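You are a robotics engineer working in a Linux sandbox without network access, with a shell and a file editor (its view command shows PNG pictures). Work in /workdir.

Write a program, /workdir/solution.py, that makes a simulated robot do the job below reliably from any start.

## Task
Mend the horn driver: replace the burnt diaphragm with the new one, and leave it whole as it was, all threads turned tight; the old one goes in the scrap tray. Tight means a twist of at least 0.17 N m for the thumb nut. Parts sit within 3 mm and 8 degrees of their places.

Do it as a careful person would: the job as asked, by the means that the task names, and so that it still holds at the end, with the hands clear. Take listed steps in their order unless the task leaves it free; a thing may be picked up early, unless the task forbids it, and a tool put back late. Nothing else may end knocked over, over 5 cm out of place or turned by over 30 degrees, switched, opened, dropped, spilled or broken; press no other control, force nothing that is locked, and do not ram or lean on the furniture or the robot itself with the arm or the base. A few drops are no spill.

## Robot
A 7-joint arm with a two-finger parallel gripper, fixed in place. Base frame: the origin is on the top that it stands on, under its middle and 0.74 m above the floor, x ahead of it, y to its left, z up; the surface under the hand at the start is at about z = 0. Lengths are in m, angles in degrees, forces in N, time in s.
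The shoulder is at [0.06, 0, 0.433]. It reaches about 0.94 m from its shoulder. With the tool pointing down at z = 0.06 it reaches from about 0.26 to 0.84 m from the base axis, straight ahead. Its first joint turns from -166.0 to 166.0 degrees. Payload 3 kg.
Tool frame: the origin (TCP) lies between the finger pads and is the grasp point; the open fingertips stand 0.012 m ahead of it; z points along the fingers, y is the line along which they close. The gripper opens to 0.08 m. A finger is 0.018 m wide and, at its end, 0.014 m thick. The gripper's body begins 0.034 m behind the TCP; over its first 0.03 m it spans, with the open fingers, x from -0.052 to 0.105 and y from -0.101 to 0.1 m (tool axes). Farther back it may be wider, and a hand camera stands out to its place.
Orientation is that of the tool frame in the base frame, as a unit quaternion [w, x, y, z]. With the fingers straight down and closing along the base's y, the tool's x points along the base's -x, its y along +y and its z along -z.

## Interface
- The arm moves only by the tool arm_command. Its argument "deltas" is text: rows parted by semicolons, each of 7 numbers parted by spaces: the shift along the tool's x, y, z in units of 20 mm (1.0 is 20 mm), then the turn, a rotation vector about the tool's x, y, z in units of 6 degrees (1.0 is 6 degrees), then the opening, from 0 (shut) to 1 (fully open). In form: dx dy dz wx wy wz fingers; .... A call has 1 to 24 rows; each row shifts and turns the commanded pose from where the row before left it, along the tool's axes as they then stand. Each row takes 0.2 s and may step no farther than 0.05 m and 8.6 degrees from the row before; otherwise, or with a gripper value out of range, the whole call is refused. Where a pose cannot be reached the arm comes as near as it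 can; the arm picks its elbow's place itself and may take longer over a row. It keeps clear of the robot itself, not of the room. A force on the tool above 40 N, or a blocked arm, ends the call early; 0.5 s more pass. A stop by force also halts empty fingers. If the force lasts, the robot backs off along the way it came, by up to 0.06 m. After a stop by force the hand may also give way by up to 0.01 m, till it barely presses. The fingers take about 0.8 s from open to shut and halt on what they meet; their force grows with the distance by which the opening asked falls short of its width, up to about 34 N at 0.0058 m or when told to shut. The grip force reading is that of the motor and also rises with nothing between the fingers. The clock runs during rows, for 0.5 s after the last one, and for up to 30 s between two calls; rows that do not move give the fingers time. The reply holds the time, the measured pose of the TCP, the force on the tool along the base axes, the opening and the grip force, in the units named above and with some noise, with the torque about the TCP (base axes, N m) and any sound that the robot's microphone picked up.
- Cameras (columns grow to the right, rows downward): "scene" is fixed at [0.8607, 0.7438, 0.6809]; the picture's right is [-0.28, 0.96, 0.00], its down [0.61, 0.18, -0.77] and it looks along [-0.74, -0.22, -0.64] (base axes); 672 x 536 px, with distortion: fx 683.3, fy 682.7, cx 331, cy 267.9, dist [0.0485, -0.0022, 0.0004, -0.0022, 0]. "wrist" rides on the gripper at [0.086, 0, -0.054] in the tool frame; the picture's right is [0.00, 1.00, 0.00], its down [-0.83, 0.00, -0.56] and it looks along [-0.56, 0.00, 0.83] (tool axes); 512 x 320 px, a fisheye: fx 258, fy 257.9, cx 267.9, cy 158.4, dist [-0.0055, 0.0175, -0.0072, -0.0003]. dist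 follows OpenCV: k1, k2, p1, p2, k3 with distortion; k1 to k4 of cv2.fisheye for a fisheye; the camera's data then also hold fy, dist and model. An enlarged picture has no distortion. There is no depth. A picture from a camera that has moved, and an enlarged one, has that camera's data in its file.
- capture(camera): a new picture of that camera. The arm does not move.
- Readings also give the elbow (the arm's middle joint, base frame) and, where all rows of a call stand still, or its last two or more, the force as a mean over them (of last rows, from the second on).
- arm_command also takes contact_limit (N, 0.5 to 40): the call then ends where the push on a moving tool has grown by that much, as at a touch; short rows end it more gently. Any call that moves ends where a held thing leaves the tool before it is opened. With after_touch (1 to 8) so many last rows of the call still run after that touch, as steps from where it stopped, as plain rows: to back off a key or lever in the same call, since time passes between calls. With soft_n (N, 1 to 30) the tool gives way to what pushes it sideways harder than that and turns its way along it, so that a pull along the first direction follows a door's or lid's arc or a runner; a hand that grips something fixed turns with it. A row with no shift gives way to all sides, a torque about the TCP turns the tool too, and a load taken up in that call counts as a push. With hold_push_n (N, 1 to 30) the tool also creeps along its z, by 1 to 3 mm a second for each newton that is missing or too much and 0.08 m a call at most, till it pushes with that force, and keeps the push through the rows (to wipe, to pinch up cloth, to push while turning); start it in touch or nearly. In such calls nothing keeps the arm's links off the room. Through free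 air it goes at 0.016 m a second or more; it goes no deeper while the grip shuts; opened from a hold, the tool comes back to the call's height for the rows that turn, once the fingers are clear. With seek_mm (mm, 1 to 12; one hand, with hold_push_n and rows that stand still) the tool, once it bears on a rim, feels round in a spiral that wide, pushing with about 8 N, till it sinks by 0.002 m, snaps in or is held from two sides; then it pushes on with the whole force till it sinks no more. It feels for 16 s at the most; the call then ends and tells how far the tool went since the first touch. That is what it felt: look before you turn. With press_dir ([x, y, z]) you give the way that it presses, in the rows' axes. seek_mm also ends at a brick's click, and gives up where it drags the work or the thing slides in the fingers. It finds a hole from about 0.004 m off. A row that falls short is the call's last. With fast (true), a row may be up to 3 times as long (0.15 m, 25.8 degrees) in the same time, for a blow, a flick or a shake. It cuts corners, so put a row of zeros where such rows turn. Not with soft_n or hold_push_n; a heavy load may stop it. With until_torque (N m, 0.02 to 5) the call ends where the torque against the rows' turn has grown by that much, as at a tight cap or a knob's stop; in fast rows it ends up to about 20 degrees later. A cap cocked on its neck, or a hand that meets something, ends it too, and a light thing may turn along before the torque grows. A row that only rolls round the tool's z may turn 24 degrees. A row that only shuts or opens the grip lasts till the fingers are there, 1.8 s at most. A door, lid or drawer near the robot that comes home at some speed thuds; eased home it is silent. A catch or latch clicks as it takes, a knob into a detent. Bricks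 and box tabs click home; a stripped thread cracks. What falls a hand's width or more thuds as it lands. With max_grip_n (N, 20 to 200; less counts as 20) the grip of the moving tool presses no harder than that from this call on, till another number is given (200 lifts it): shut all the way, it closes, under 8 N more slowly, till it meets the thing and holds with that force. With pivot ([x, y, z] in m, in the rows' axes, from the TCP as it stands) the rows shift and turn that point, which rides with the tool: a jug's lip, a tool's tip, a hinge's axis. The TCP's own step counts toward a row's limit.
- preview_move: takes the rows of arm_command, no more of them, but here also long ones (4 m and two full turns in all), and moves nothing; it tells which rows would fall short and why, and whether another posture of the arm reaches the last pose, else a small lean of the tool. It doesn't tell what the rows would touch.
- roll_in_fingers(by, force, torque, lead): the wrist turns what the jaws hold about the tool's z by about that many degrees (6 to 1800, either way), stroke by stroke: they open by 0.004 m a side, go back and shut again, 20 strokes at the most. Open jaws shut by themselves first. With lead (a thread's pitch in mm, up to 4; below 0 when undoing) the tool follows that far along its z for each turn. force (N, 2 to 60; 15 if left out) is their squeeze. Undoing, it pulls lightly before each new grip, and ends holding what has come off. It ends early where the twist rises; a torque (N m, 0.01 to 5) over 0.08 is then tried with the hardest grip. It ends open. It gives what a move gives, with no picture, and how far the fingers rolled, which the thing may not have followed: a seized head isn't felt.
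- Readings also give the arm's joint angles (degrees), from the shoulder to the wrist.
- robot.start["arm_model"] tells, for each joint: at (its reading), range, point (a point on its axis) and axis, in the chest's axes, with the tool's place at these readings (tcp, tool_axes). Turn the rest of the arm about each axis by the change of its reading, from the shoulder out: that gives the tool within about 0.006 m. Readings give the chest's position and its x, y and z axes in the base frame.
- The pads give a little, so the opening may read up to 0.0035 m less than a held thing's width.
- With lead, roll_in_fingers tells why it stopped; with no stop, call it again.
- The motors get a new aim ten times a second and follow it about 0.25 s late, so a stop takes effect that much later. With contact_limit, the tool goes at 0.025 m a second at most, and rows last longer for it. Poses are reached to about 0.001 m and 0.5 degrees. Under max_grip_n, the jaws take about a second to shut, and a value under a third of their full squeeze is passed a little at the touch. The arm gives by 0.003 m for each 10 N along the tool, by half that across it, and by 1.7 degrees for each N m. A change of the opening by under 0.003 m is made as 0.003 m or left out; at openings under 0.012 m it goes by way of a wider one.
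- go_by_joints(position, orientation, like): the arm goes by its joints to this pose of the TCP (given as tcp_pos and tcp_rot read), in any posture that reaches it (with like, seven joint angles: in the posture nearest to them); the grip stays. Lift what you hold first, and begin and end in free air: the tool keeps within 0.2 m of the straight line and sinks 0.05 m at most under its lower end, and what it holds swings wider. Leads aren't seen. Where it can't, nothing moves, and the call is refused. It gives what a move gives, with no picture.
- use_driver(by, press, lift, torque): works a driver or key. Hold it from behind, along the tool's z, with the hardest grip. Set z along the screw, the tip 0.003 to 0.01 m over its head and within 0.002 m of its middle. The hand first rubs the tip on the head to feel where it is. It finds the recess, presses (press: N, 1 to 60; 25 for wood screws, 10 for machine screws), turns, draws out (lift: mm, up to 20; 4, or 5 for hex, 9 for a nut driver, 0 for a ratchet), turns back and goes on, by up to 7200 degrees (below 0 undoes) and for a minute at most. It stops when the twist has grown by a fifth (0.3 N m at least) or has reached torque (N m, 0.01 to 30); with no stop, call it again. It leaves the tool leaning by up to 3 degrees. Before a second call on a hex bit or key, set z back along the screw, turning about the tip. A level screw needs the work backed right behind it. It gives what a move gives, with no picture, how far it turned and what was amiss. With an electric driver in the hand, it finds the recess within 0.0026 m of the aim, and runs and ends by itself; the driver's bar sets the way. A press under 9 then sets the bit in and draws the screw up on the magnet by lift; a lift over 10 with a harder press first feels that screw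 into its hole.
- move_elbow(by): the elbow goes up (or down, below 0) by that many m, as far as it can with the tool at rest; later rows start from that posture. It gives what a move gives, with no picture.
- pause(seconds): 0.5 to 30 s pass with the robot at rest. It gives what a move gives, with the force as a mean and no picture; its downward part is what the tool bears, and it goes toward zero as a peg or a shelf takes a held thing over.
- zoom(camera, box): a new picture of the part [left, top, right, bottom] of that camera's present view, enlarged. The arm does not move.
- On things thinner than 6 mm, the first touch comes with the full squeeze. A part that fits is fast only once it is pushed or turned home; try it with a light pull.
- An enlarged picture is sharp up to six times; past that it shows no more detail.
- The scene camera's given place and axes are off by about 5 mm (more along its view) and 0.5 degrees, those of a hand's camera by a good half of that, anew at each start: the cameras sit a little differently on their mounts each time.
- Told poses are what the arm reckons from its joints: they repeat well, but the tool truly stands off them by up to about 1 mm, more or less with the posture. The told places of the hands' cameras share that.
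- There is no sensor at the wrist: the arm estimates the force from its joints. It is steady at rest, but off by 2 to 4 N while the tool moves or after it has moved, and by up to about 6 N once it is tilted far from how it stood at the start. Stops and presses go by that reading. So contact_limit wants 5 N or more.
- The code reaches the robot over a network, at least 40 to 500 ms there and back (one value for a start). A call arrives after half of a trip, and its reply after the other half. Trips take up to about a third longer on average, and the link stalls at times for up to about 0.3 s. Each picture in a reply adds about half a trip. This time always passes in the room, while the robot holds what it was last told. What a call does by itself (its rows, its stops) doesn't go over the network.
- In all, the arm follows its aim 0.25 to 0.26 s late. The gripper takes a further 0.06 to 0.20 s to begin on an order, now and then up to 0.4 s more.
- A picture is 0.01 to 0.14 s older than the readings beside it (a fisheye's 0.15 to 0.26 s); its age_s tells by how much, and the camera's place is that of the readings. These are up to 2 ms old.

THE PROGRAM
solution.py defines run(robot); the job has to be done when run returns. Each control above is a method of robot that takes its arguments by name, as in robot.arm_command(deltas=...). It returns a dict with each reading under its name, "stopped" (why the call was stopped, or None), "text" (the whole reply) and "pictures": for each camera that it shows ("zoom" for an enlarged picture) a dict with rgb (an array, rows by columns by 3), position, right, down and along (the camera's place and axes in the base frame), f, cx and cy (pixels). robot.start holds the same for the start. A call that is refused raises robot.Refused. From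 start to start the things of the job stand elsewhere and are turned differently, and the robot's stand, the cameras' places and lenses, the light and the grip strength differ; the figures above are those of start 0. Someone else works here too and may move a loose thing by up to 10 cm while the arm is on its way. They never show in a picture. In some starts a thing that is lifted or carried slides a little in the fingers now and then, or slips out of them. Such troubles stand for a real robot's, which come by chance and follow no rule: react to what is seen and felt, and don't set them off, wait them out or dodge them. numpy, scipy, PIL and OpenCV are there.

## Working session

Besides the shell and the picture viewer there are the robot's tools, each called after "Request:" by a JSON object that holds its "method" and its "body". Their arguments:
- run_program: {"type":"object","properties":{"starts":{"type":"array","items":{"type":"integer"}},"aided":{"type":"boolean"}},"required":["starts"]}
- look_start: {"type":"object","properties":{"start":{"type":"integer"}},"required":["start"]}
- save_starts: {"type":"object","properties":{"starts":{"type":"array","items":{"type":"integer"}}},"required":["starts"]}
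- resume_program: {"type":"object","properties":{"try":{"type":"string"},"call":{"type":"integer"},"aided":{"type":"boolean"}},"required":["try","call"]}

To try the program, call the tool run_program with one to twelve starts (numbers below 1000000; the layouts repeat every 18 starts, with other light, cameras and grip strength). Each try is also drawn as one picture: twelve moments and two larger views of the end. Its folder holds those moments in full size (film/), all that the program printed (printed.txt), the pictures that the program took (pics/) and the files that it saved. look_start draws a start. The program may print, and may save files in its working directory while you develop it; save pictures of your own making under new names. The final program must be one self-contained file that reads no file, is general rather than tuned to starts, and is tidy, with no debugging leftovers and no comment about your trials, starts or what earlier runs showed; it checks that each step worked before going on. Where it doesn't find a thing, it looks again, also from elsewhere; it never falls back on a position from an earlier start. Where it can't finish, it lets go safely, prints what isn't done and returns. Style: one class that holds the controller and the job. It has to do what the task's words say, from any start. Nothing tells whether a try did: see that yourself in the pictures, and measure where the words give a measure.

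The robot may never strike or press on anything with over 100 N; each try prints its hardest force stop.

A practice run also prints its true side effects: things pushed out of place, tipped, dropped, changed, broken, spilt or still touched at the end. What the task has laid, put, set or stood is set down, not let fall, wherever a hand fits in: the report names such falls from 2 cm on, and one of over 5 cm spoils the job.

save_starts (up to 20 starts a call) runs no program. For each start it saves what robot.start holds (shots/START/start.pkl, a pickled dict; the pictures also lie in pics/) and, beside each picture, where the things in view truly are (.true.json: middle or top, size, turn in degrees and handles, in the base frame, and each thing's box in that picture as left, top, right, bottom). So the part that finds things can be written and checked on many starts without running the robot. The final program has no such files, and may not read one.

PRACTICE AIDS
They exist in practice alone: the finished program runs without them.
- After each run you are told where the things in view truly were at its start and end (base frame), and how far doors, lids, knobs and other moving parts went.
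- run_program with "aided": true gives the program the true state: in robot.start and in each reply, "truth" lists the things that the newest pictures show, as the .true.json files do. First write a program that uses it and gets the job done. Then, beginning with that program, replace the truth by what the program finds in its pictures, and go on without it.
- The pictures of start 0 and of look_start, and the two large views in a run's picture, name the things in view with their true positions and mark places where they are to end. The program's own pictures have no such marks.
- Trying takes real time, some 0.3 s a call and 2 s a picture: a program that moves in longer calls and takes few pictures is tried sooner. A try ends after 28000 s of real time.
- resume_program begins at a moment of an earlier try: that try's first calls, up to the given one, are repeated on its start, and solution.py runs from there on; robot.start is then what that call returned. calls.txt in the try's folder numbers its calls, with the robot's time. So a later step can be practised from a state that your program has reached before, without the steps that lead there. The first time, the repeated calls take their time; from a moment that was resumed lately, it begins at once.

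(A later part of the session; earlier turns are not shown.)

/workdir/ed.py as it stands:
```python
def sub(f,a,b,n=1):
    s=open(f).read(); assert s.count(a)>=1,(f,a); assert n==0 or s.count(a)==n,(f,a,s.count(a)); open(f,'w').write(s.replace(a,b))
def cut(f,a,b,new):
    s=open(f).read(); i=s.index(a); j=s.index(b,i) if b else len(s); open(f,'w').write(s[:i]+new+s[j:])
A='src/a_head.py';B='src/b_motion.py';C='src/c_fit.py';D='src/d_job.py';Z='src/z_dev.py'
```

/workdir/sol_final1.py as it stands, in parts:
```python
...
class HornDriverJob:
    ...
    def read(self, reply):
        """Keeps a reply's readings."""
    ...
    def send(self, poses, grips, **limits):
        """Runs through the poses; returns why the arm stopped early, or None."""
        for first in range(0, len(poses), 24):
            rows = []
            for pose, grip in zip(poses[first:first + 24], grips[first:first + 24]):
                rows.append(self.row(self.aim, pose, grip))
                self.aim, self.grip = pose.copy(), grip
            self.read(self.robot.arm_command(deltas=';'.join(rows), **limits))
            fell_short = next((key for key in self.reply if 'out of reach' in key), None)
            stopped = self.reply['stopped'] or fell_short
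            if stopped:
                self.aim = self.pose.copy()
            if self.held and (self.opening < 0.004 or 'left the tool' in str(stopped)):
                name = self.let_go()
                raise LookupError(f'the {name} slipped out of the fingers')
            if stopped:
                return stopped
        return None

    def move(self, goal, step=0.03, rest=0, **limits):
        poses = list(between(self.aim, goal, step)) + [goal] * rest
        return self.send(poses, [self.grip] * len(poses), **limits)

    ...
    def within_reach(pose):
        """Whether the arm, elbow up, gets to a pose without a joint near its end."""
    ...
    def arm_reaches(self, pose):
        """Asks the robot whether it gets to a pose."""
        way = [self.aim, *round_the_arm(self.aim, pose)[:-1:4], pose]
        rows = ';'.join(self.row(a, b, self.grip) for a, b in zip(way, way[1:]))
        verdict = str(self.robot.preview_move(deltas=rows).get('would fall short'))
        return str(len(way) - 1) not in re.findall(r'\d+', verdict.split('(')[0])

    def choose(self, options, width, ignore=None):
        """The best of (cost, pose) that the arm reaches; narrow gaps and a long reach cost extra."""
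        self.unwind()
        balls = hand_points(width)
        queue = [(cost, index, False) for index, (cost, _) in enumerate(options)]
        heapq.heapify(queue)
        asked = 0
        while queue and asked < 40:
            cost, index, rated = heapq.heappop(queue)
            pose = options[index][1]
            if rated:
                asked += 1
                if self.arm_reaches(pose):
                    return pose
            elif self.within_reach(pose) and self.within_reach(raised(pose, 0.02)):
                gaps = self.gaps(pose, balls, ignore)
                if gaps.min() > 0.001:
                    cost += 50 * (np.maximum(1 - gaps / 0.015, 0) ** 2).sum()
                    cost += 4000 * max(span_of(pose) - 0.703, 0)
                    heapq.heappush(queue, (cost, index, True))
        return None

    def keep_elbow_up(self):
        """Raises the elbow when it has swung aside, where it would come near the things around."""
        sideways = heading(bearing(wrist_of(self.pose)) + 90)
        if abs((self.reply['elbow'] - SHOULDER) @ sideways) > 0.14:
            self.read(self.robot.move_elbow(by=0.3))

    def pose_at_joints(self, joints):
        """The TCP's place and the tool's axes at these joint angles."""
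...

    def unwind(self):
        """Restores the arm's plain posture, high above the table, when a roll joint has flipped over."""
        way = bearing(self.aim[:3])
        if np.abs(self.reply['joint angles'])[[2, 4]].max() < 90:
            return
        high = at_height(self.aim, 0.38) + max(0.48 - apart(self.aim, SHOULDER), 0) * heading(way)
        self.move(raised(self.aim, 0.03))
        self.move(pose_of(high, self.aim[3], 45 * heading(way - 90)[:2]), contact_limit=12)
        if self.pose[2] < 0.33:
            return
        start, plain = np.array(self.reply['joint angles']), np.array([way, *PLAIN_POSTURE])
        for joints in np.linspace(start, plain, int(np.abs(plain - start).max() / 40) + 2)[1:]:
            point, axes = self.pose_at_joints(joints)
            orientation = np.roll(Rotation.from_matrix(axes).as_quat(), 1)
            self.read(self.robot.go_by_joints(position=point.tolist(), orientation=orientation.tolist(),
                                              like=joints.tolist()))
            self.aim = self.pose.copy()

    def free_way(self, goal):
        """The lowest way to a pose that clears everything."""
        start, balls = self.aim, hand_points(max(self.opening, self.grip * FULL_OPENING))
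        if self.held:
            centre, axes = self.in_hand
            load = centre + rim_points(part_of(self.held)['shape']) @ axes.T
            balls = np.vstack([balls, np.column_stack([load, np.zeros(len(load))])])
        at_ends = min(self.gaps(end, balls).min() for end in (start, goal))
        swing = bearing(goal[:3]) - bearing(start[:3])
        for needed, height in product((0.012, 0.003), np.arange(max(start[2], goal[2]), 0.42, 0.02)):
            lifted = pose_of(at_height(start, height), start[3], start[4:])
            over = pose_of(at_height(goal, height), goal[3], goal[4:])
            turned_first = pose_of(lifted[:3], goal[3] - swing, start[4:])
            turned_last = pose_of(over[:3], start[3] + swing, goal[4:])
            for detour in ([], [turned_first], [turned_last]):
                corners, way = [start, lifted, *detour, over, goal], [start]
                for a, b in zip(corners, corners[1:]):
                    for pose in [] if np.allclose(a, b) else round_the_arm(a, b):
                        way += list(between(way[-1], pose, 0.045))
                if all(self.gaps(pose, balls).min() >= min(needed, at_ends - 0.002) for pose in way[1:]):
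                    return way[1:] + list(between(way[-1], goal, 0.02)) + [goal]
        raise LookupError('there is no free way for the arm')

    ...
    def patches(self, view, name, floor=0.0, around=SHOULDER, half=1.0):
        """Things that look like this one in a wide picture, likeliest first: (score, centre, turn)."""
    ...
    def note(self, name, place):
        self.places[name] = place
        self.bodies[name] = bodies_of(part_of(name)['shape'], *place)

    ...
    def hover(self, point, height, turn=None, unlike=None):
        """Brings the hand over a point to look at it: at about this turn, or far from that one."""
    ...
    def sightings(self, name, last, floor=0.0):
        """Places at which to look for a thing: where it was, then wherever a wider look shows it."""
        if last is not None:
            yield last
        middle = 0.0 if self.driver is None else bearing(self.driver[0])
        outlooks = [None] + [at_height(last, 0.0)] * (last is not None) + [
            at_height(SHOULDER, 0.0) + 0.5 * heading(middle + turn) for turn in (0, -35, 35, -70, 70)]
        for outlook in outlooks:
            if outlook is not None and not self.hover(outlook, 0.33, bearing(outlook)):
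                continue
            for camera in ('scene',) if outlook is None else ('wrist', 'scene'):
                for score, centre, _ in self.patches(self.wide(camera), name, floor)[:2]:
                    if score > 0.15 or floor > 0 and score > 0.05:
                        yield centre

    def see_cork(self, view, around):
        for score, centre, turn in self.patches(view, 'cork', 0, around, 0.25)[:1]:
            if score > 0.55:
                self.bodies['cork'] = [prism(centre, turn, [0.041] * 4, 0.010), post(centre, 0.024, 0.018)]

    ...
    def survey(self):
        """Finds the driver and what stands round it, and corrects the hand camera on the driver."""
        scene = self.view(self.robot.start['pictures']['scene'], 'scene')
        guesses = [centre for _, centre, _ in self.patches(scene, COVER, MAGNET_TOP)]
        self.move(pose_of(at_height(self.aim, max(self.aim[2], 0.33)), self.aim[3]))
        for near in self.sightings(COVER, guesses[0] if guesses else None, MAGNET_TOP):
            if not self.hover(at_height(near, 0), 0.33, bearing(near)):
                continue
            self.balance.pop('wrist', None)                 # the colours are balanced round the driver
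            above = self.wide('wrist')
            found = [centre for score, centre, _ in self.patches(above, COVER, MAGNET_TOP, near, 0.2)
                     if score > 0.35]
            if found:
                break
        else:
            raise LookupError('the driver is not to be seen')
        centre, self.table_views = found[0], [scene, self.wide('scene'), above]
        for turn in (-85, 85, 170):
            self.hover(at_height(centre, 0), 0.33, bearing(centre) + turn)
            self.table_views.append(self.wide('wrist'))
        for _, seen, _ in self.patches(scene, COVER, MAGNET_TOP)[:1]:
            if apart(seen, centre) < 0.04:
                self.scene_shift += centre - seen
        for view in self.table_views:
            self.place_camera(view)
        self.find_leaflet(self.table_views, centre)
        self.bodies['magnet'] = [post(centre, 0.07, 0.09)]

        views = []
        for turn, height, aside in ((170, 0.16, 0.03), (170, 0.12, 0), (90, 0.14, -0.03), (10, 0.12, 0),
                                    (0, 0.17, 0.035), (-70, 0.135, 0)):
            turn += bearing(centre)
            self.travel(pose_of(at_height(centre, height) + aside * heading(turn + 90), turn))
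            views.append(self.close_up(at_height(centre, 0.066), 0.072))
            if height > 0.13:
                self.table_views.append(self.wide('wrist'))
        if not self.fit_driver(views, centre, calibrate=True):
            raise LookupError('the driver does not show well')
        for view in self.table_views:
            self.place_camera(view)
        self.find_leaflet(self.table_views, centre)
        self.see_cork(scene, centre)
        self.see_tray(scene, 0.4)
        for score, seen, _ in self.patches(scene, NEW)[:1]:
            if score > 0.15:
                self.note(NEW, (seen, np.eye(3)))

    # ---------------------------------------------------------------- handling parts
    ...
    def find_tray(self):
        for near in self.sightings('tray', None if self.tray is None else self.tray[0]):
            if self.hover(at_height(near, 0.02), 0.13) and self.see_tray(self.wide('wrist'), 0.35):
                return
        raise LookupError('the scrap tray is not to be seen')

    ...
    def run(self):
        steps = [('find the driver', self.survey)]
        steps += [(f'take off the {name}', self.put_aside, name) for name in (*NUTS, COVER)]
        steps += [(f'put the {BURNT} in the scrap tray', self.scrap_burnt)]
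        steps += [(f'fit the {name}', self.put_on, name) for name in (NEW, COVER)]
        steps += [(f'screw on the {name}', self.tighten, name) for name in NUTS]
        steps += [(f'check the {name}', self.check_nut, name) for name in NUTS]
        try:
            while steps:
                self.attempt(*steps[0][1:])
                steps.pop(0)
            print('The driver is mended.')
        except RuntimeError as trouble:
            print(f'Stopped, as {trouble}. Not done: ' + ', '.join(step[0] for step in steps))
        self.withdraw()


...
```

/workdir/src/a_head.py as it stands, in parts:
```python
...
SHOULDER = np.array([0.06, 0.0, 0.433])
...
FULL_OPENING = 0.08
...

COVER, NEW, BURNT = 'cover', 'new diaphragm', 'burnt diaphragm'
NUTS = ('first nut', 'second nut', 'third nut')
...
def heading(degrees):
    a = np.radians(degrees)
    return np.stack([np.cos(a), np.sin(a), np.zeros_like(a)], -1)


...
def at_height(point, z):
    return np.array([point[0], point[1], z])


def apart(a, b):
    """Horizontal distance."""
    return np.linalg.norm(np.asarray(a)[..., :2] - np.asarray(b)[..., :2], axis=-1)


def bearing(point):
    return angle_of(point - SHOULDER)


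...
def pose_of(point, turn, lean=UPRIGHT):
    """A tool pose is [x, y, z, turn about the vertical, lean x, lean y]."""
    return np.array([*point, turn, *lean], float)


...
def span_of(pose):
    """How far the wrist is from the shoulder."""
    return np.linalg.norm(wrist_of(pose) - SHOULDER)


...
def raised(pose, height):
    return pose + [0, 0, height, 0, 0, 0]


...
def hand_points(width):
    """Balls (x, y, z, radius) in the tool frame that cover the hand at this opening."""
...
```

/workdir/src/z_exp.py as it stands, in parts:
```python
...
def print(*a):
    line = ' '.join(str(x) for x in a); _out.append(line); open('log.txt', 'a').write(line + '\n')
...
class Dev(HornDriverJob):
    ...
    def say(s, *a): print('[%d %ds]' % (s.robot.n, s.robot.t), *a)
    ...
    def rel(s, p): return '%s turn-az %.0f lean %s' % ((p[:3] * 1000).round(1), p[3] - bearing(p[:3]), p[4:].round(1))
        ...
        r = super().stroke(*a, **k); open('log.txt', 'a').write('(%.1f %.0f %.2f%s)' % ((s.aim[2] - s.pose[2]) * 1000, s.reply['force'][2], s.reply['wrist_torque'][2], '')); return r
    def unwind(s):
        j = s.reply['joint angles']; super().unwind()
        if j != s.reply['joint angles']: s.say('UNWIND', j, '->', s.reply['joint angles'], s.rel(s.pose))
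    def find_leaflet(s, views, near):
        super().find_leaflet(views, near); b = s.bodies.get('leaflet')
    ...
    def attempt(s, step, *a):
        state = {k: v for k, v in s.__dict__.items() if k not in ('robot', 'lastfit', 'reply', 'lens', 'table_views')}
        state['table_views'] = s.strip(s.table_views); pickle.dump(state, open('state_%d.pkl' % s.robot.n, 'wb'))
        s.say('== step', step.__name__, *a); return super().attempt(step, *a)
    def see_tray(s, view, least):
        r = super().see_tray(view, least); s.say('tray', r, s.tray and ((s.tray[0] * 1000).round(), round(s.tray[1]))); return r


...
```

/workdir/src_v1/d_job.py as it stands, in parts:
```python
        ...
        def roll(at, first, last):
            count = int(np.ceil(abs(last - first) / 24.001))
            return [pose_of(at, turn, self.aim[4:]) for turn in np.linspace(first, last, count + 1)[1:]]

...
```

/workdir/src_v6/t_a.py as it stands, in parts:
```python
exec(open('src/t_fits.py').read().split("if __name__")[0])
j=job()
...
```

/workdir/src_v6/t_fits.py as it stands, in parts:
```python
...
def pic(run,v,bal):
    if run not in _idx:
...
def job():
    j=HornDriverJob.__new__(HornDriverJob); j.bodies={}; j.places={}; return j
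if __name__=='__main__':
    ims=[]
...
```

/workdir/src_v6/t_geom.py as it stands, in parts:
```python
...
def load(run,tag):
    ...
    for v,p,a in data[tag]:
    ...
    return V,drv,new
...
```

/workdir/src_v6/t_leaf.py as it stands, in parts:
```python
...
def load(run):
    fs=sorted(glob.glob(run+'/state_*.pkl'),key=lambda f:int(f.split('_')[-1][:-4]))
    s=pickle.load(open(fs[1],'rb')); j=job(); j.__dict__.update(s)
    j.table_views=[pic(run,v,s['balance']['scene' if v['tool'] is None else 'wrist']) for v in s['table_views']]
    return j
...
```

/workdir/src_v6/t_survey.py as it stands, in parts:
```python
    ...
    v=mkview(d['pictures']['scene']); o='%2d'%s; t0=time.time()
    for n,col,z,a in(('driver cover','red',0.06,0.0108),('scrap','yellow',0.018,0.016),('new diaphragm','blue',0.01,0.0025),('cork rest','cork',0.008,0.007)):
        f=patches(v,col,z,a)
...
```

```bash
cd /workdir && cat > e6.py <<'EOF'
from ed import *
cut(B,"    def choose(self, options","    def keep_elbow_up",'''    def choose(self, options, width, ignore=None):
        """The best of (cost, pose) that the arm reaches; narrow gaps and a long reach cost extra."""
        self.unwind(FLIPPED)
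        balls = hand_points(width)
        queue = [(cost, index, False) for index, (cost, _) in enumerate(options)]
        heapq.heapify(queue)
        asked = 0
        while queue and asked < 40:
            cost, index, rated = heapq.heappop(queue)
            pose = options[index][1]
            if rated:
                asked += 1
                if self.arm_reaches(pose):
                    return pose
            elif self.within_reach(pose) and self.within_reach(raised(pose, 0.02)):
                gaps = self.gaps(pose, balls, ignore)
                if gaps.min() > 0.001:
                    cost += 50 * (np.maximum(1 - gaps / 0.015, 0) ** 2).sum()
                    cost += 4000 * max(span_of(pose) - 0.703, 0)
                    heapq.heappush(queue, (cost, index, True))
        return self.choose(options, width, ignore) if asked and self.unwind(TWISTED) else None

''')
cut(B,"    def unwind(self):","    def free_way",'''    def twist(self):
        """How far the roll joints of the upper arm and the forearm stand from the plain posture."""
        return np.abs(self.reply['joint angles'])[[2, 4]].max()

    def unwind(self, limit):
        """Restores the plain posture, high above the table, if the arm is twisted this far; tells if it did."""
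        if self.twist() < limit:
            return False
        way = bearing(self.aim[:3])
        if self.aim[2] < 0.3:
            high = at_height(self.aim, 0.38) + max(0.48 - apart(self.aim, SHOULDER), 0) * heading(way)
            self.move(raised(self.aim, 0.03))
            self.move(pose_of(high, self.aim[3], 45 * heading(way - 90)[:2]), contact_limit=12)
        if self.pose[2] < 0.29:
            return False
        start, plain = np.array(self.reply['joint angles']), np.array([np.clip(way, -80, 80), *PLAIN_POSTURE])
        for joints in np.linspace(start, plain, int(np.abs(plain - start).max() / 40) + 2)[1:]:
            point, axes = self.pose_at_joints(joints)
            orientation = np.roll(Rotation.from_matrix(axes).as_quat(), 1)
            self.read(self.robot.go_by_joints(position=point.tolist(), orientation=orientation.tolist(),
                                              like=joints.tolist()))
            self.aim = self.pose.copy()
        return self.twist() < limit

''')
sub(B,'"""Restores the plain posture, high above the table, if the arm is twisted this far; tells if it did."""','"""Restores the plain posture, high above the table, if the twist is that large; tells if so."""')
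sub(A,"FULL_OPENING = 0.08","TWISTED, FLIPPED = 30.0, 90.0       # twists of the arm that may hinder it, and that surely do\nFULL_OPENING = 0.08")
sub(B,'''        if stopped:
            raise LookupError('the arm was stopped on its way: ' + stopped)
''','''        if stopped:
            if 'out of reach' in stopped:
                self.unwind(TWISTED)
            raise LookupError('the arm was stopped on its way: ' + stopped)
''')
sub(B,'''        swing = bearing(goal[:3]) - bearing(start[:3])
        for needed, height in product((0.012, 0.003), np.arange(max(start[2], goal[2]), 0.42, 0.02)):
''','''        swing, lowest = bearing(goal[:3]) - bearing(start[:3]), max(start[2], goal[2])
        for needed, height in product((0.012, 0.003), [lowest, *np.arange(lowest + 0.02, 0.42, 0.02)]):
''')
sub(C,'''        outlooks = [None] + [at_height(last, 0.0)] * (last is not None) + [
            at_height(SHOULDER, 0.0) + 0.5 * heading(middle + turn) for turn in (0, -35, 35, -70, 70)]
        for outlook in outlooks:
            if outlook is not None and not self.hover(outlook, 0.33, bearing(outlook)):
                continue
''','''        outlooks = [None] if last is None else [None, last]
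        outlooks += [SHOULDER + 0.5 * heading(middle + turn) for turn in (0, -35, 35, -70, 70)]
        for outlook in outlooks:
            if outlook is not None and not self.hover(at_height(outlook, 0), 0.33, bearing(outlook)):
                continue
''')
sub(C,'''        self.move(pose_of(at_height(self.aim, max(self.aim[2], 0.33)), self.aim[3]))
''','''        self.move(pose_of(at_height(self.aim, max(self.aim[2], 0.33)), self.aim[3]))
        with suppress(self.robot.Refused):
            self.unwind(TWISTED)
''')
sub(C,'''        self.see_cork(scene, centre)
        self.see_tray(scene, 0.4)
        for score, seen, _ in self.patches(scene, NEW)[:1]:
            if score > 0.15:
                self.note(NEW, (seen, np.eye(3)))
''','''        for view in self.table_views:
            if 'cork' not in self.bodies:
                self.see_cork(view, centre)
            if self.tray is None:
                self.see_tray(view, 0.4)
            for score, seen, _ in [] if NEW in self.places else self.patches(view, NEW)[:1]:
                if score > 0.3:
                    self.note(NEW, (seen, np.eye(3)))
''')
sub(D,"        except RuntimeError as trouble:\n            print(f'Stopped, as {trouble}. Not done: '","        except Exception as trouble:\n            print(f'Stopped: {trouble}. Not done: '")
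sub(Z,'''    def unwind(s):
        j = s.reply['joint angles']; super().unwind()
        if j != s.reply['joint angles']: s.say('UNWIND', j, '->', s.reply['joint angles'], s.rel(s.pose))
''','''    def unwind(s, limit):
        j = s.reply['joint angles']
        try: return super().unwind(limit)
        finally:
            if j != s.reply['joint angles']: s.say('UNWIND', limit, j, '->', s.reply['joint angles'], s.rel(s.pose))
''')
sub(Z,"s.say('== step', step.__name__, *a); return super().attempt(step, *a)","s.say('== step', step.__name__, *a)\n        try: return super().attempt(step, *a)\n        except Exception: print(traceback.format_exc()); raise")
EOF
python3 e6.py && sh build.sh && cat > src/t_sv.py <<'EOF'
exec(open('src/t_fits.py').read().split("if __name__")[0])
for run in sorted(glob.glob('runs/041_start*')+glob.glob('runs/039_start*')):
    fs=sorted(glob.glob(run+'/state_*.pkl'),key=lambda f:int(f.split('_')[-1][:-4]))
    if len(fs)<2: continue
    st=pickle.load(open(fs[1],'rb')); j=job(); j.__dict__.update(st); j.fitted={COVER,BURNT,*NUTS}
    T={}
    for f in sorted(glob.glob(run+'/pics/*.true.json'))[:30]:
        d=json.load(open(f)); d=d if isinstance(d,list) else d.get('things',d)
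        for t in d: T.setdefault(t['name'],t)
    views=[pic(run,v,st['balance']['scene' if v['tool'] is None else 'wrist']) for v in st['table_views']]
    print(run)
    for name,tn,least in ((NEW,'new diaphragm',0.3),('tray','scrap tray',0.4),('cork','cork rest',0.55)):
        out=[]
        for v in views:
            p=j.patches(v,name,0,j.driver[0],0.25)[:1] if name=='cork' else j.patches(v,name)[:1]
            out.append('%.2f:%3.0f'%(p[0][0],1000*apart(p[0][1],T[tn]['centre'])) if p and tn in T and p[0][0]>least else '   -    ')
        print('   %-6s'%name[:5],' '.join(out))
EOF
python3 src/t_sv.py 2>&1 | tail -80
```

```text
1579 solution.py
runs/039_start10
   new d     -        -        -        -        -        -        -        -        -        -    
   tray      -        -        -        -        -        -        -        -        -        -    
   cork      -        -        -        -        -        -        -        -        -        -    
runs/039_start16
   new d     -        -        -        -        -        -        -        -        -        -    
   tray      -        -        -        -        -        -        -        -        -        -    
   cork      -        -        -        -        -        -        -        -        -        -    
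runs/039_start17
   new d     -        -        -        -        -        -        -        -        -        -    
   tray      -        -        -        -        -        -        -        -        -        -    
   cork      -        -        -        -        -        -        -        -        -        -    
runs/039_start38
   new d     -        -        -        -        -        -        -        -        -        -    
   tray      -        -        -        -        -        -        -        -        -        -    
   cork      -        -        -        -        -        -        -        -        -        -    
runs/039_start4
   new d     -        -        -        -        -        -        -        -        -        -    
   tray      -        -        -        -        -        -        -        -        -        -    
   cork      -        -        -        -        -        -        -        -        -        -    
runs/039_start44
   new d     -        -        -        -        -        -        -        -        -        -    
   tray      -        -        -        -        -        -        -        -        -        -    
   cork      -        -        -        -        -        -        -        -        -        -    
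runs/039_start47
   new d     -        -        -        -        -        -        -        -        -        -    
   tray      -        -        -        -        -        -        -        -        -        -    
   cork      -        -        -        -        -        -        -        -        -        -    
runs/039_start48
   new d     -        -        -        -        -        -        -        -        -        -    
   tray      -        -        -        -        -        -        -        -        -        -    
   cork      -        -        -        -        -        -        -        -        -        -    
runs/041_start54
   new d     -        -        -        -        -        -        -        -        -        -    
   tray      -        -        -        -        -        -        -        -        -        -    
   cork      -        -        -        -        -        -        -        -        -        -    
runs/041_start55
   new d     -        -        -        -        -        -        -        -        -        -    
   tray      -        -        -        -        -        -        -        -        -        -    
   cork      -        -        -        -        -        -        -        -        -        -    
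runs/041_start57
   new d     -        -        -        -        -        -        -        -        -        -    
   tray      -        -        -        -        -        -        -        -        -        -    
   cork      -        -        -        -        -        -        -        -        -        -    
runs/041_start59
   new d     -        -        -        -        -        -        -        -        -        -    
   tray      -        -        -        -        -        -        -        -        -        -    
   cork      -        -        -        -        -        -        -        -        -        -    
runs/041_start60
   new d     -        -        -        -        -        -        -        -        -        -    
   tray      -        -        -        -        -        -        -        -        -        -    
   cork      -        -        -        -        -        -        -        -        -        -    
runs/041_start61
   new d     -        -        -        -        -        -        -        -        -        -    
   tray      -        -        -        -        -        -        -        -        -        -    
   cork      -        -        -        -        -        -        -        -        -        -    
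runs/041_start65
   new d     -        -        -        -        -        -        -        -        -        -    
   tray      -        -        -        -        -        -        -        -        -        -    
   cork      -        -        -        -        -        -        -        -        -        -    
runs/041_start66
   new d     -        -        -        -        -        -        -        -        -        -    
   tray      -        -        -        -        -        -        -        -        -        -    
   cork      -        -        -        -        -        -        -        -        -        -    
runs/041_start67
   new d     -        -        -        -        -        -        -        -        -        -    
   tray      -        -        -        -        -        -        -        -        -        -    
   cork      -        -        -        -        -        -        -        -        -        -    
runs/041_start68
   new d     -        -        -        -        -        -        -        -        -        -    
   tray      -        -        -        -        -        -        -        -        -        -    
   cork      -        -        -        -        -        -        -        -        -        -    
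runs/041_start69
   new d     -        -        -        -        -        -        -        -        -        -    
   tray      -        -        -        -        -        -        -        -        -        -    
   cork      -        -        -        -        -        -        -        -        -        -    
```

```bash
cd /workdir && python3 - <<'EOF'
from ed import *
sub('src/t_sv.py',"sorted(glob.glob(run+'/pics/*.true.json'))[:30]","[f for f in glob.glob('shots/*/pics/*.true.json') if int(f.split('/')[1])%18==int(run.split('start')[1])%18]")
sub('src/t_sv.py',"if p and tn in T and p[0][0]>least else '   -    '","if p and tn in T and p[0][0]>least else '   -    ' if tn in T else '?'")
EOF
python3 src/t_sv.py 2>&1 | tail -80
```

```text
runs/039_start10
   new d  0.52: 17 0.48: 18 0.53:  3 0.58:  3 0.41: 11    -        -     0.48: 10    -        -    
   tray   0.63: 17 0.62: 17    -     0.70:  4 0.74:  3 0.63:  4 0.48:  5    -        -        -    
   cork   0.72: 13 0.72: 12 0.70:  1 0.71:  2    -        -        -        -     0.65:  2 0.60:  5
runs/039_start16
   new d  0.92: 15 0.92: 15 0.83:  3 0.91:  3 0.31: 16    -        -     0.85:  2 0.41:  6 0.49:  5
   tray   0.81: 12 0.53:  5    -     0.77:  6 0.78:  5 0.75:  4 0.57:  3    -        -        -    
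   cork   ? ? ? ? ? ? ? ? ? ?
runs/039_start17
   new d  0.73: 13 0.73: 13 0.61:  4 0.70:  1 0.62:  1    -        -     0.60:  1    -     0.68:  4
   tray   ? ? ? ? ? ? ? ? ? ?
   cork   0.93: 13 0.94: 13 0.81:  3 0.87:  2 0.93:  4    -        -     0.83:  1 0.72:  4 0.81:  3
runs/039_start38
   new d  0.81: 12 0.92: 12 0.94:  1 0.95:  2    -        -     0.49: 10    -     0.72:  1 0.57:  2
   tray   0.57: 19 0.58: 19    -     0.72:  1 0.72:  2 0.69:  5 0.57:  3    -        -        -    
   cork   ? ? ? ? ? ? ? ? ? ?
runs/039_start4
   new d  0.67: 13 0.67: 13 0.71:  1 0.73:  0 0.72:  0    -        -     0.67:  0 0.59:  1 0.58:  2
   tray   ? ? ? ? ? ? ? ? ? ?
   cork   0.74: 12 0.73: 13 0.86:  2 0.87:  0 0.87:  2    -        -     0.84:  2 0.60: 11 0.75:  1
runs/039_start44
   new d     -        -     0.97:  1 0.93:  4    -     0.88:  2 0.93:  1    -     0.76:  1 0.50:  5
   tray   0.71: 11 0.68:  9    -     0.75:  1 0.76:  4 0.74:  6 0.53:  2    -        -        -    
   cork   ? ? ? ? ? ? ? ? ? ?
runs/039_start47
   new d  0.86: 14 0.88: 14 0.86:  2    -     0.80:  3    -        -        -        -        -    
   tray   0.67: 12 0.67: 13    -     0.77:  2    -     0.75:  4    -        -        -     0.67:  6
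   cork   ? ? ? ? ? ? ? ? ? ?
runs/039_start48
   new d  0.59: 19 0.59: 19 0.59:  4    -     0.53:  4 0.59:  5 0.60:  8 0.40: 11 0.48:  7    -    
   tray   0.72: 11 0.64: 10    -     0.78:  1    -     0.75:  3 0.47: 21    -        -     0.50:  1
   cork   0.77: 16 0.77: 16 0.59:  2    -     0.57:  3    -        -        -        -        -    
runs/041_start54
   new d  0.31: 20 0.33: 20 0.56:  3    -     0.54:  4 0.69:  5 0.31: 11    -     0.61:  4    -    
   tray   ? ? ? ? ? ? ? ? ? ?
   cork   0.69:  8 0.77:  9    -        -     0.82:  2 0.81:  3    -        -        -        -    
runs/041_start55
   new d  0.90: 17 0.90: 17 0.89:  1 0.41: 12 0.78:  4 0.95:  1 0.85:  1 0.47:  5 0.62:  1 0.87:  1
   tray   0.73: 10 0.61: 12    -     0.77:  3    -     0.74:  5    -        -        -     0.52:  5
   cork   ? ? ? ? ? ? ? ? ? ?
runs/041_start57
   new d  0.66: 17 0.65: 16 0.64:  2 0.65:  2 0.63:  2    -        -     0.49:  2 0.44:  4 0.48:  6
   tray   0.58: 10 0.71: 11    -     0.65:  6 0.65:  5 0.57:  7 0.48:  6    -        -        -    
   cork   ? ? ? ? ? ? ? ? ? ?
runs/041_start59
   new d  0.97:  8 0.84:  8 0.89:  3 0.82:  2    -     0.93:  2 0.93:  2    -     0.55:  0    -    
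   tray   0.86:  8 0.86:  8    -     0.77:  1    -     0.72:  3 0.42: 15    -        -     0.77:  4
   cork   ? ? ? ? ? ? ? ? ? ?
runs/041_start60
   new d  0.86: 14 0.86: 14 0.79:  3 0.82:  1    -        -        -     0.78:  1 0.61:  3 0.71:  2
   tray   0.78: 15 0.60: 14    -     0.79:  4 0.77:  3 0.73:  3 0.57:  2    -        -        -    
   cork   ? ? ? ? ? ? ? ? ? ?
runs/041_start61
   new d  0.78: 15 0.77: 15 0.76:  2    -     0.77:  2    -        -     0.44:  5 0.40:  3    -    
   tray   ? ? ? ? ? ? ? ? ? ?
   cork   0.89: 13 0.89: 13 0.90:  2    -     0.89:  3 0.66:  8 0.63:  9 0.79:  4 0.87:  2 0.78:  0
runs/041_start65
   new d  0.87: 13 0.88: 15 0.84:  3    -     0.83:  3    -        -        -        -        -    
   tray   0.81: 13 0.70: 13    -     0.77:  2    -     0.75:  5    -        -        -     0.70:  2
   cork   ? ? ? ? ? ? ? ? ? ?
runs/041_start66
   new d  0.71: 20 0.71: 20 0.62:  4    -     0.53:  5 0.57:  5 0.56:  9 0.41: 10 0.49:  7    -    
   tray   0.70:  7 0.74:  6    -     0.78:  3    -     0.73:  8 0.45:  9    -        -        -    
   cork   0.66: 15 0.68: 15 0.61:  2    -     0.59:  3    -        -        -        -        -    
runs/041_start67
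   new d  0.75:  6 0.75:  6    -     0.66:  3 0.73:  1    -        -     0.70:  4 0.40:  5 0.52:  4
   tray   0.76:  8 0.43:  8    -     0.81:  1 0.76:  3 0.73:  4 0.54:  3    -        -        -    
   cork   0.87:  6 0.87:  6 0.88:  2 0.88:  2    -        -        -        -     0.65:  3    -    
runs/041_start68
   new d  0.71: 13 0.68: 14 0.79:  3 0.81:  0    -        -     0.31: 11    -     0.75:  6 0.58:  5
   tray   0.72: 11 0.72: 10    -     0.78:  2 0.74:  3 0.73:  3 0.52:  9    -        -        -    
   cork   ? ? ? ? ? ? ? ? ? ?
runs/041_start69
   new d  0.91: 11 0.91: 11 0.90:  1    -        -     0.95:  1    -     0.47: 12 0.90:  1    -    
   tray   0.84: 10 0.83:  9    -     0.77:  3 0.51: 12 0.72:  4 0.56:  9    -        -     0.70:  3
   cork   ? ? ? ? ? ? ? ? ? ?
```

```bash
cd /workdir && ls && cat build.sh && wc -l src/*.py && cat src/a_head.py
```

```text
build.sh
colstat.py
e1.py
e2.py
e3.py
e4.py
e5.py
e6.py
ed.py
el.py
geo.py
lib0.py
lib1.py
mkres.py
mont.py
pics
pr.sh
runs
shots
sol_039.py
sol_041.py
sol_final1.py
solution.py
src
src_v1
src_v2
src_v3
src_v4
src_v5
src_v6
start0
tab.py
v
cat src/a_head.py src/a2_shapes.py src/b_motion.py src/c_fit.py src/d_job.py src/${1:-z_dev}.py > solution.py && python3 -m pyflakes solution.py 2>/dev/null; python3 -c "import ast;ast.parse(open('solution.py').read())" && wc -l solution.py
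    68 src/a2_shapes.py
   326 src/a_head.py
   317 src/b_motion.py
   363 src/c_fit.py
    37 src/d_collect.py
   405 src/d_job.py
    13 src/t_a.py
    30 src/t_fits.py
    22 src/t_fk.py
    51 src/t_geom.py
    34 src/t_geom2.py
    44 src/t_geom3.py
    16 src/t_geom4.py
    42 src/t_geom5.py
    27 src/t_geom6.py
    15 src/t_held.py
    20 src/t_leaf.py
     6 src/t_leaf2.py
    11 src/t_loose.py
     7 src/t_m.py
    10 src/t_m2.py
     9 src/t_m3.py
    63 src/t_survey.py
    17 src/t_sv.py
    27 src/t_way.py
    14 src/t_x.py
   100 src/z_dev.py
   104 src/z_exp.py
     4 src/z_final.py
   108 src/z_res.py
  2310 total
"""Replace the burnt diaphragm of a horn driver and close the driver again."""
import heapq
import re
from contextlib import suppress
from itertools import product

import cv2
import numpy as np
from scipy.ndimage import gaussian_filter1d
from scipy.spatial.transform import Rotation

UP = np.array([0.0, 0.0, 1.0])
UPRIGHT = (0.0, 0.0)
FINGERS_DOWN = np.diag([-1.0, 1.0, -1.0])
SHOULDER = np.array([0.06, 0.0, 0.433])
UPPER_ARM, FOREARM = 0.3266, 0.3928
WRIST_BEND = -17.0                  # the least angle from the forearm's line outward to the fingers
FOLDED, STRETCHED = 0.235, 0.718    # the least and the most from the shoulder to the wrist
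PLAIN_POSTURE = (-8, 0, 136, 0, 52, 0)  # joints two to seven, elbow up
TWISTED, FLIPPED = 30.0, 90.0       # twists of the arm that may hinder it, and that surely do
FULL_OPENING = 0.08
FINGERTIP = 0.012                   # how far the fingers reach beyond the TCP
TURN_RANGE = (-95.0, 185.0)         # the hand's turn from its bearing that suits the last joint

COVER, NEW, BURNT = 'cover', 'new diaphragm', 'burnt diaphragm'
NUTS = ('first nut', 'second nut', 'third nut')

# Hue range (degrees), least and most saturation, after white balance.
COLOURS = {
    'red': (-18, 16, 0.42, 1.0),
    'blue': (195, 260, 0.25, 1.0),
    'yellow': (36, 56, 0.60, 1.0),
    'brass': (24, 62, 0.35, 1.0),
    'cork': (22, 38, 0.38, 0.72),
    'brown': (9, 28, 0.1, 1.0),
}
GLARE = 195                     # polished brass may mirror a lamp and look all but white
# Colour, height at which it shows, and area, of the things as they are told in a wide picture.
LOOKS = {
    COVER: ('red', 0.012, 0.0108),
    'tray': ('yellow', 0.018, 0.0155),
    'cork': ('cork', 0.008, 0.0068),
    NEW: ('blue', 0.010, 0.0025),
    BURNT: ('brown', 0.010, 0.0025),
    'nut': ('brass', 0.018, 0.0007),
    'pole': ('red', 0.0, 0.00053),
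}
LEAFLET = (0.21, 0.0965, 0.265)  # half width, half depth, height
TRAY = (0.065, 0.055, 0.028, 0.004)  # half length, half width, height, floor

# A shape is a list of upright pieces (x, y, bottom, top, radius, colour); one without height is a
# circle on a face. A part's origin is the middle of the piece by which it is gripped.
STUDS = [(0.0, 0.046), (-0.03984, -0.023), (0.03984, -0.023)]
PIN_RADIUS = 0.02175
MAGNET_TOP, COVER_TOP, PIN_TOP, STUD_TOP = 0.0523, 0.057, 0.0595, 0.0652


def diaphragm(colour):
    shape = [(0, 0, -0.0055, 0.0055, 0.02595, colour), (0, 0, 0.0055, 0.0055, 0.0172, None)]
    shape += [(x, 0, 0.0055, 0.0055, 0.0018, None) for x in (-PIN_RADIUS, PIN_RADIUS)]
    return dict(shape=shape, size=0.027, foot=0.0085, width=0.052, depth=0.008,
                seat=0.0577, entry=0.007, play=0.0007, period=180)


# size: of a ball round the origin that holds the part; foot: the origin's height on the table;
# width: in the jaws; depth: of the origin ahead of the TCP; seat: the origin's height when it is
# home on the driver; entry: how far it slides down its pins or studs; play: how far aside it still
# finds them; period: of its symmetry.
PARTS = {
    'nut': dict(shape=[(0, 0, -0.0255, -0.0055, 0.0065, 'brass'), (0, 0, -0.0055, 0.0045, 0.0125, 'brass'),
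                       (0, 0, 0.0055, 0.0055, 0.0115, None)],
                size=0.026, foot=0.0255, width=0.025, depth=0.0005,
                seat=0.0827, entry=0.003, play=0.0011, period=None),
    COVER: dict(shape=[(0, 0, -0.013, -0.0083, 0.058, 'red'), (0, 0, -0.0083, 0.0078, 0.030, None),
                       *[(x, y, -0.0083, -0.0083, 0.0035, None) for x, y in STUDS]],
                size=0.06, foot=0.013, width=0.060, depth=0.0065,
                seat=0.0653, entry=0.013, play=0.0007, period=120),
    NEW: diaphragm('blue'),
    BURNT: diaphragm('brown'),
}
THREAD_LENGTH = 0.0056          # how much higher than tight a nut stands when it is set on its stud
THREAD_PITCH = 1.0              # mm
NUT_GRIP_HEIGHT = 0.089         # keeps the fingertips above the cover's boss
NUT_OPENING = 0.034
STROKE = (-73.0, 163.0)         # the hand's turn from its bearing at the two ends of a stroke
TIGHT = 0.2                     # N m

COARSE = (0.010, 0.007, 0.005, 0.003)   # how far edges are looked for in the rounds of a fit
MEDIUM = (0.003, 0.002, 0.0015)
FINE = (0.0015, 0.001, 0.0007, 0.0007)


def about_z(degrees):
    return Rotation.from_euler('z', degrees, degrees=True).as_matrix()


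def spin(vector):
    return Rotation.from_rotvec(vector).as_matrix()


def heading(degrees):
    a = np.radians(degrees)
    return np.stack([np.cos(a), np.sin(a), np.zeros_like(a)], -1)


def angle_of(vector):
    return np.degrees(np.arctan2(vector[1], vector[0]))


def wrap(degrees, period=360.0):
    return (degrees + period / 2) % period - period / 2


def unit(vectors):
    return vectors / np.maximum(np.linalg.norm(vectors, axis=-1, keepdims=True), 1e-12)


def at_height(point, z):
    return np.array([point[0], point[1], z])


def apart(a, b):
    """Horizontal distance."""
    return np.linalg.norm(np.asarray(a)[..., :2] - np.asarray(b)[..., :2], axis=-1)


def bearing(point):
    return angle_of(point - SHOULDER)


def lean_of(axis):
    """The level rotation vector, in degrees, that takes the vertical to this axis."""
    return unit(np.cross(UP, axis))[:2] * np.degrees(np.arccos(np.clip(axis[2], -1, 1)))


def leaning(lean):
    return spin(np.radians([lean[0], lean[1], 0.0]))


def pose_of(point, turn, lean=UPRIGHT):
    """A tool pose is [x, y, z, turn about the vertical, lean x, lean y]."""
    return np.array([*point, turn, *lean], float)


def tool_axes(pose):
    return leaning(pose[4:]) @ about_z(pose[3]) @ FINGERS_DOWN


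def backed(pose, distance):
    """The pose drawn back along the fingers."""
    return pose_of(pose[:3] - distance * tool_axes(pose)[:, 2], pose[3], pose[4:])


def between(start, goal, step):
    """Poses on the straight way to the goal, each at most one row from the last."""
    way = goal - start
    count = max(np.linalg.norm(way[:3]) / step, (abs(way[3]) + np.linalg.norm(way[4:])) / 8, 1)
    return np.linspace(start, goal, int(np.ceil(count - 1e-6)) + 1)[1:]


def round_the_arm(start, goal):
    """Poses on a way that swings round the arm's column and bends out where the arm can't fold."""
    ends = [np.r_[apart(pose, SHOULDER), bearing(pose[:3]), pose[2:]] for pose in (start, goal)]
    poses = []
    for out, way, *rest in np.linspace(*ends, len(between(start, goal, 0.03)) + 1)[1:]:
        pose = np.r_[(SHOULDER + out * heading(way))[:2], rest]
        while span_of(pose) < least_span(pose) - 0.001:
            pose[:3] += 0.002 * heading(way)
        poses.append(pose)
    return poses


def span_of(pose):
    """How far the wrist is from the shoulder."""
    return np.linalg.norm(wrist_of(pose) - SHOULDER)


def least_span(pose):
    """How near the wrist may come to the shoulder; high up, the arm folds less well."""
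    return FOLDED + 0.4 * np.clip(pose[2] - 0.12, 0, 0.2)


def raised(pose, height):
    return pose + [0, 0, height, 0, 0, 0]


def pose_with(point, axes):
    """The pose with these tool axes at this point, turned the way that the last joint allows."""
    lean = lean_of(-axes[:, 2])
    turn = wrap(angle_of(leaning(lean).T @ -axes[:, 0]) - bearing(point) - np.mean(TURN_RANGE))
    return pose_of(point, bearing(point) + np.mean(TURN_RANGE) + turn, lean)


def tilt_of(axes):
    return np.degrees(np.arccos(np.clip(axes[2, 2], -1, 1)))


def lattice(xs, ys, zs, radius=0.0):
    return np.stack(np.meshgrid(xs, ys, zs, [radius]), -1).reshape(-1, 4)


def hand_points(width):
    """Balls (x, y, z, radius) in the tool frame that cover the hand at this opening."""
    balls = [lattice(np.linspace(-0.024, 0.024, 7), np.linspace(-0.101, 0.101, 26), [-0.034]),
             lattice([-0.034, 0.034], np.linspace(-0.102, 0.102, 11), [-0.06, -0.1]),
             lattice([-0.052, -0.044, -0.036], np.linspace(-0.018, 0.018, 5), [-0.039, -0.09]),
             lattice(np.linspace(0.07, 0.107, 6), np.linspace(-0.02, 0.02, 6), [-0.042, -0.09]),
             lattice([0], [0], [-0.15, -0.2, -0.25], 0.052),
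             lattice([0], [-0.068], [-0.125], 0.024)]
    for out, z in ((0, 0.012), (0.007, 0.012), (0.014, 0.012), (0.015, 0), (0.027, -0.028)):
        balls.append(lattice([-0.009, -0.003, 0.003, 0.009], np.array([-1, 1]) * (width / 2 + out), [z]))
    return np.vstack(balls)


def wrist_of(pose):
    """Where the arm's wrist is at this tool pose."""
    along, out = tool_axes(pose)[:, 2], heading(bearing(pose[:3]))
    return pose[:3] - 0.207 * along - 0.088 * unit(out - (out @ along) * along)


def project(view, points):
    """Pixel places of base-frame points; what the lens cannot see lands outside the picture."""
    v = (points - view['eye']) @ view['axes'].T
    off = np.maximum(np.hypot(v[..., 0], v[..., 1]), 1e-9)
    angle = np.arctan2(off, v[..., 2])
    k = view.get('dist')
    if view.get('model') == 'fisheye':
        seen = angle < 1.35
        a2 = angle ** 2
        scale = angle * (1 + a2 * (k[0] + a2 * (k[1] + a2 * (k[2] + a2 * k[3])))) / off
        x, y = v[..., 0] * scale, v[..., 1] * scale
    else:
        seen = angle < (1.2 if k is None else 0.85)
        depth = np.where(seen, v[..., 2], 1.0)
        x, y = v[..., 0] / depth, v[..., 1] / depth
        if k is not None:
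            r2 = x * x + y * y
            scale = 1 + r2 * (k[0] + r2 * (k[1] + r2 * k[4]))
            x, y = (x * scale + 2 * k[2] * x * y + k[3] * (r2 + 2 * x * x),
                    y * scale + 2 * k[3] * x * y + k[2] * (r2 + 2 * y * y))
    pixels = np.stack([view['f'] * x + view['cx'], view.get('fy', view['f']) * y + view['cy']], -1)
    return np.where(seen[..., None], pixels, -99.0).astype(np.float32)


def sample(view, image, points, outside=0.0):
    """An image's values at a two-dimensional array of base-frame points."""
    pixels = project(view, points)
    return cv2.remap(image.astype(np.float32, copy=False), pixels, None, cv2.INTER_LINEAR,
                     borderMode=cv2.BORDER_CONSTANT, borderValue=(outside,) * 3)


def mask_of(view, colour):
    """1 where the picture has this colour, else 0."""
    if colour not in view:
        hue, saturation, value = cv2.split(view['hsv'])
        if colour == 'table':
            mask = (saturation < 0.2) & (value > 0.45 * view['level']) & (value < 1.45 * view['level'])
        else:
            low, high, palest, deepest = COLOURS[colour]
            mask = (((hue - low) % 360 < high - low) & (saturation >= palest) & (saturation <= deepest)
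                    & (value > 0.04))
            if colour == 'brass':
                mask |= view['rgb'].min(2) > GLARE
        view[colour] = mask.astype(np.float32)
    return view[colour]


def level_grid(centre, half, step, z):
    line = np.arange(-half, half, step)
    x, y = np.meshgrid(centre[0] + line, centre[1] + line)
    return np.stack([x, y, np.full_like(x, z)], -1)


def prism(centre, turn, halves, height):
    """An upright convex body as rows (normal, offset); halves: its faces' distances all round."""
    normals = heading(turn + np.arange(len(halves)) * 360.0 / len(halves))
    sides = np.column_stack([normals, normals @ at_height(centre, 0) + halves])
    return np.vstack([sides, [0, 0, 1, height]])


def post(centre, radius, height):
    return prism(centre, 0, [radius] * 12, height)


def tent(centre, turn):
    half_width, half_depth, height = LEAFLET
    body = prism(centre, turn, [half_depth, half_width] * 2, height)
    for face in (0, 2):
        body[face, 2] = half_depth / height
        body[face] /= np.linalg.norm(body[face, :3])
    return body


def gap_to(body, points):
    """About how far points lie outside a convex body; below zero inside it."""
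    return (points @ body[:, :3].T - body[:, 3]).max(-1)


def kind_of(name):
    return 'nut' if name in NUTS else name


def part_of(name):
    return PARTS[kind_of(name)]


def shifted(shape, x, y, z):
    return [(px + x, py + y, bottom + z, top + z, *rest) for px, py, bottom, top, *rest in shape]


def round_pieces(shape):
    return [piece for piece in shape if piece[0] == piece[1] == 0]


def rim_points(shape):
    """Points round the rims of a shape's solid pieces."""
    ring = heading(np.arange(0, 360, 15))
    return np.vstack([[x, y, z] + radius * ring for x, y, bottom, top, radius, _ in shape
                      if top > bottom for z in (bottom, top)])


def bodies_of(shape, centre, axes):
    """Upright posts that enclose a shape's solid pieces."""
    clouds = [centre + rim_points([piece]) @ axes.T for piece in shape if piece[3] > piece[2]]
    return [post(cloud.mean(0), max(apart(cloud, cloud.mean(0)).max(), 0.004), cloud[:, 2].max())
            for cloud in clouds]
```

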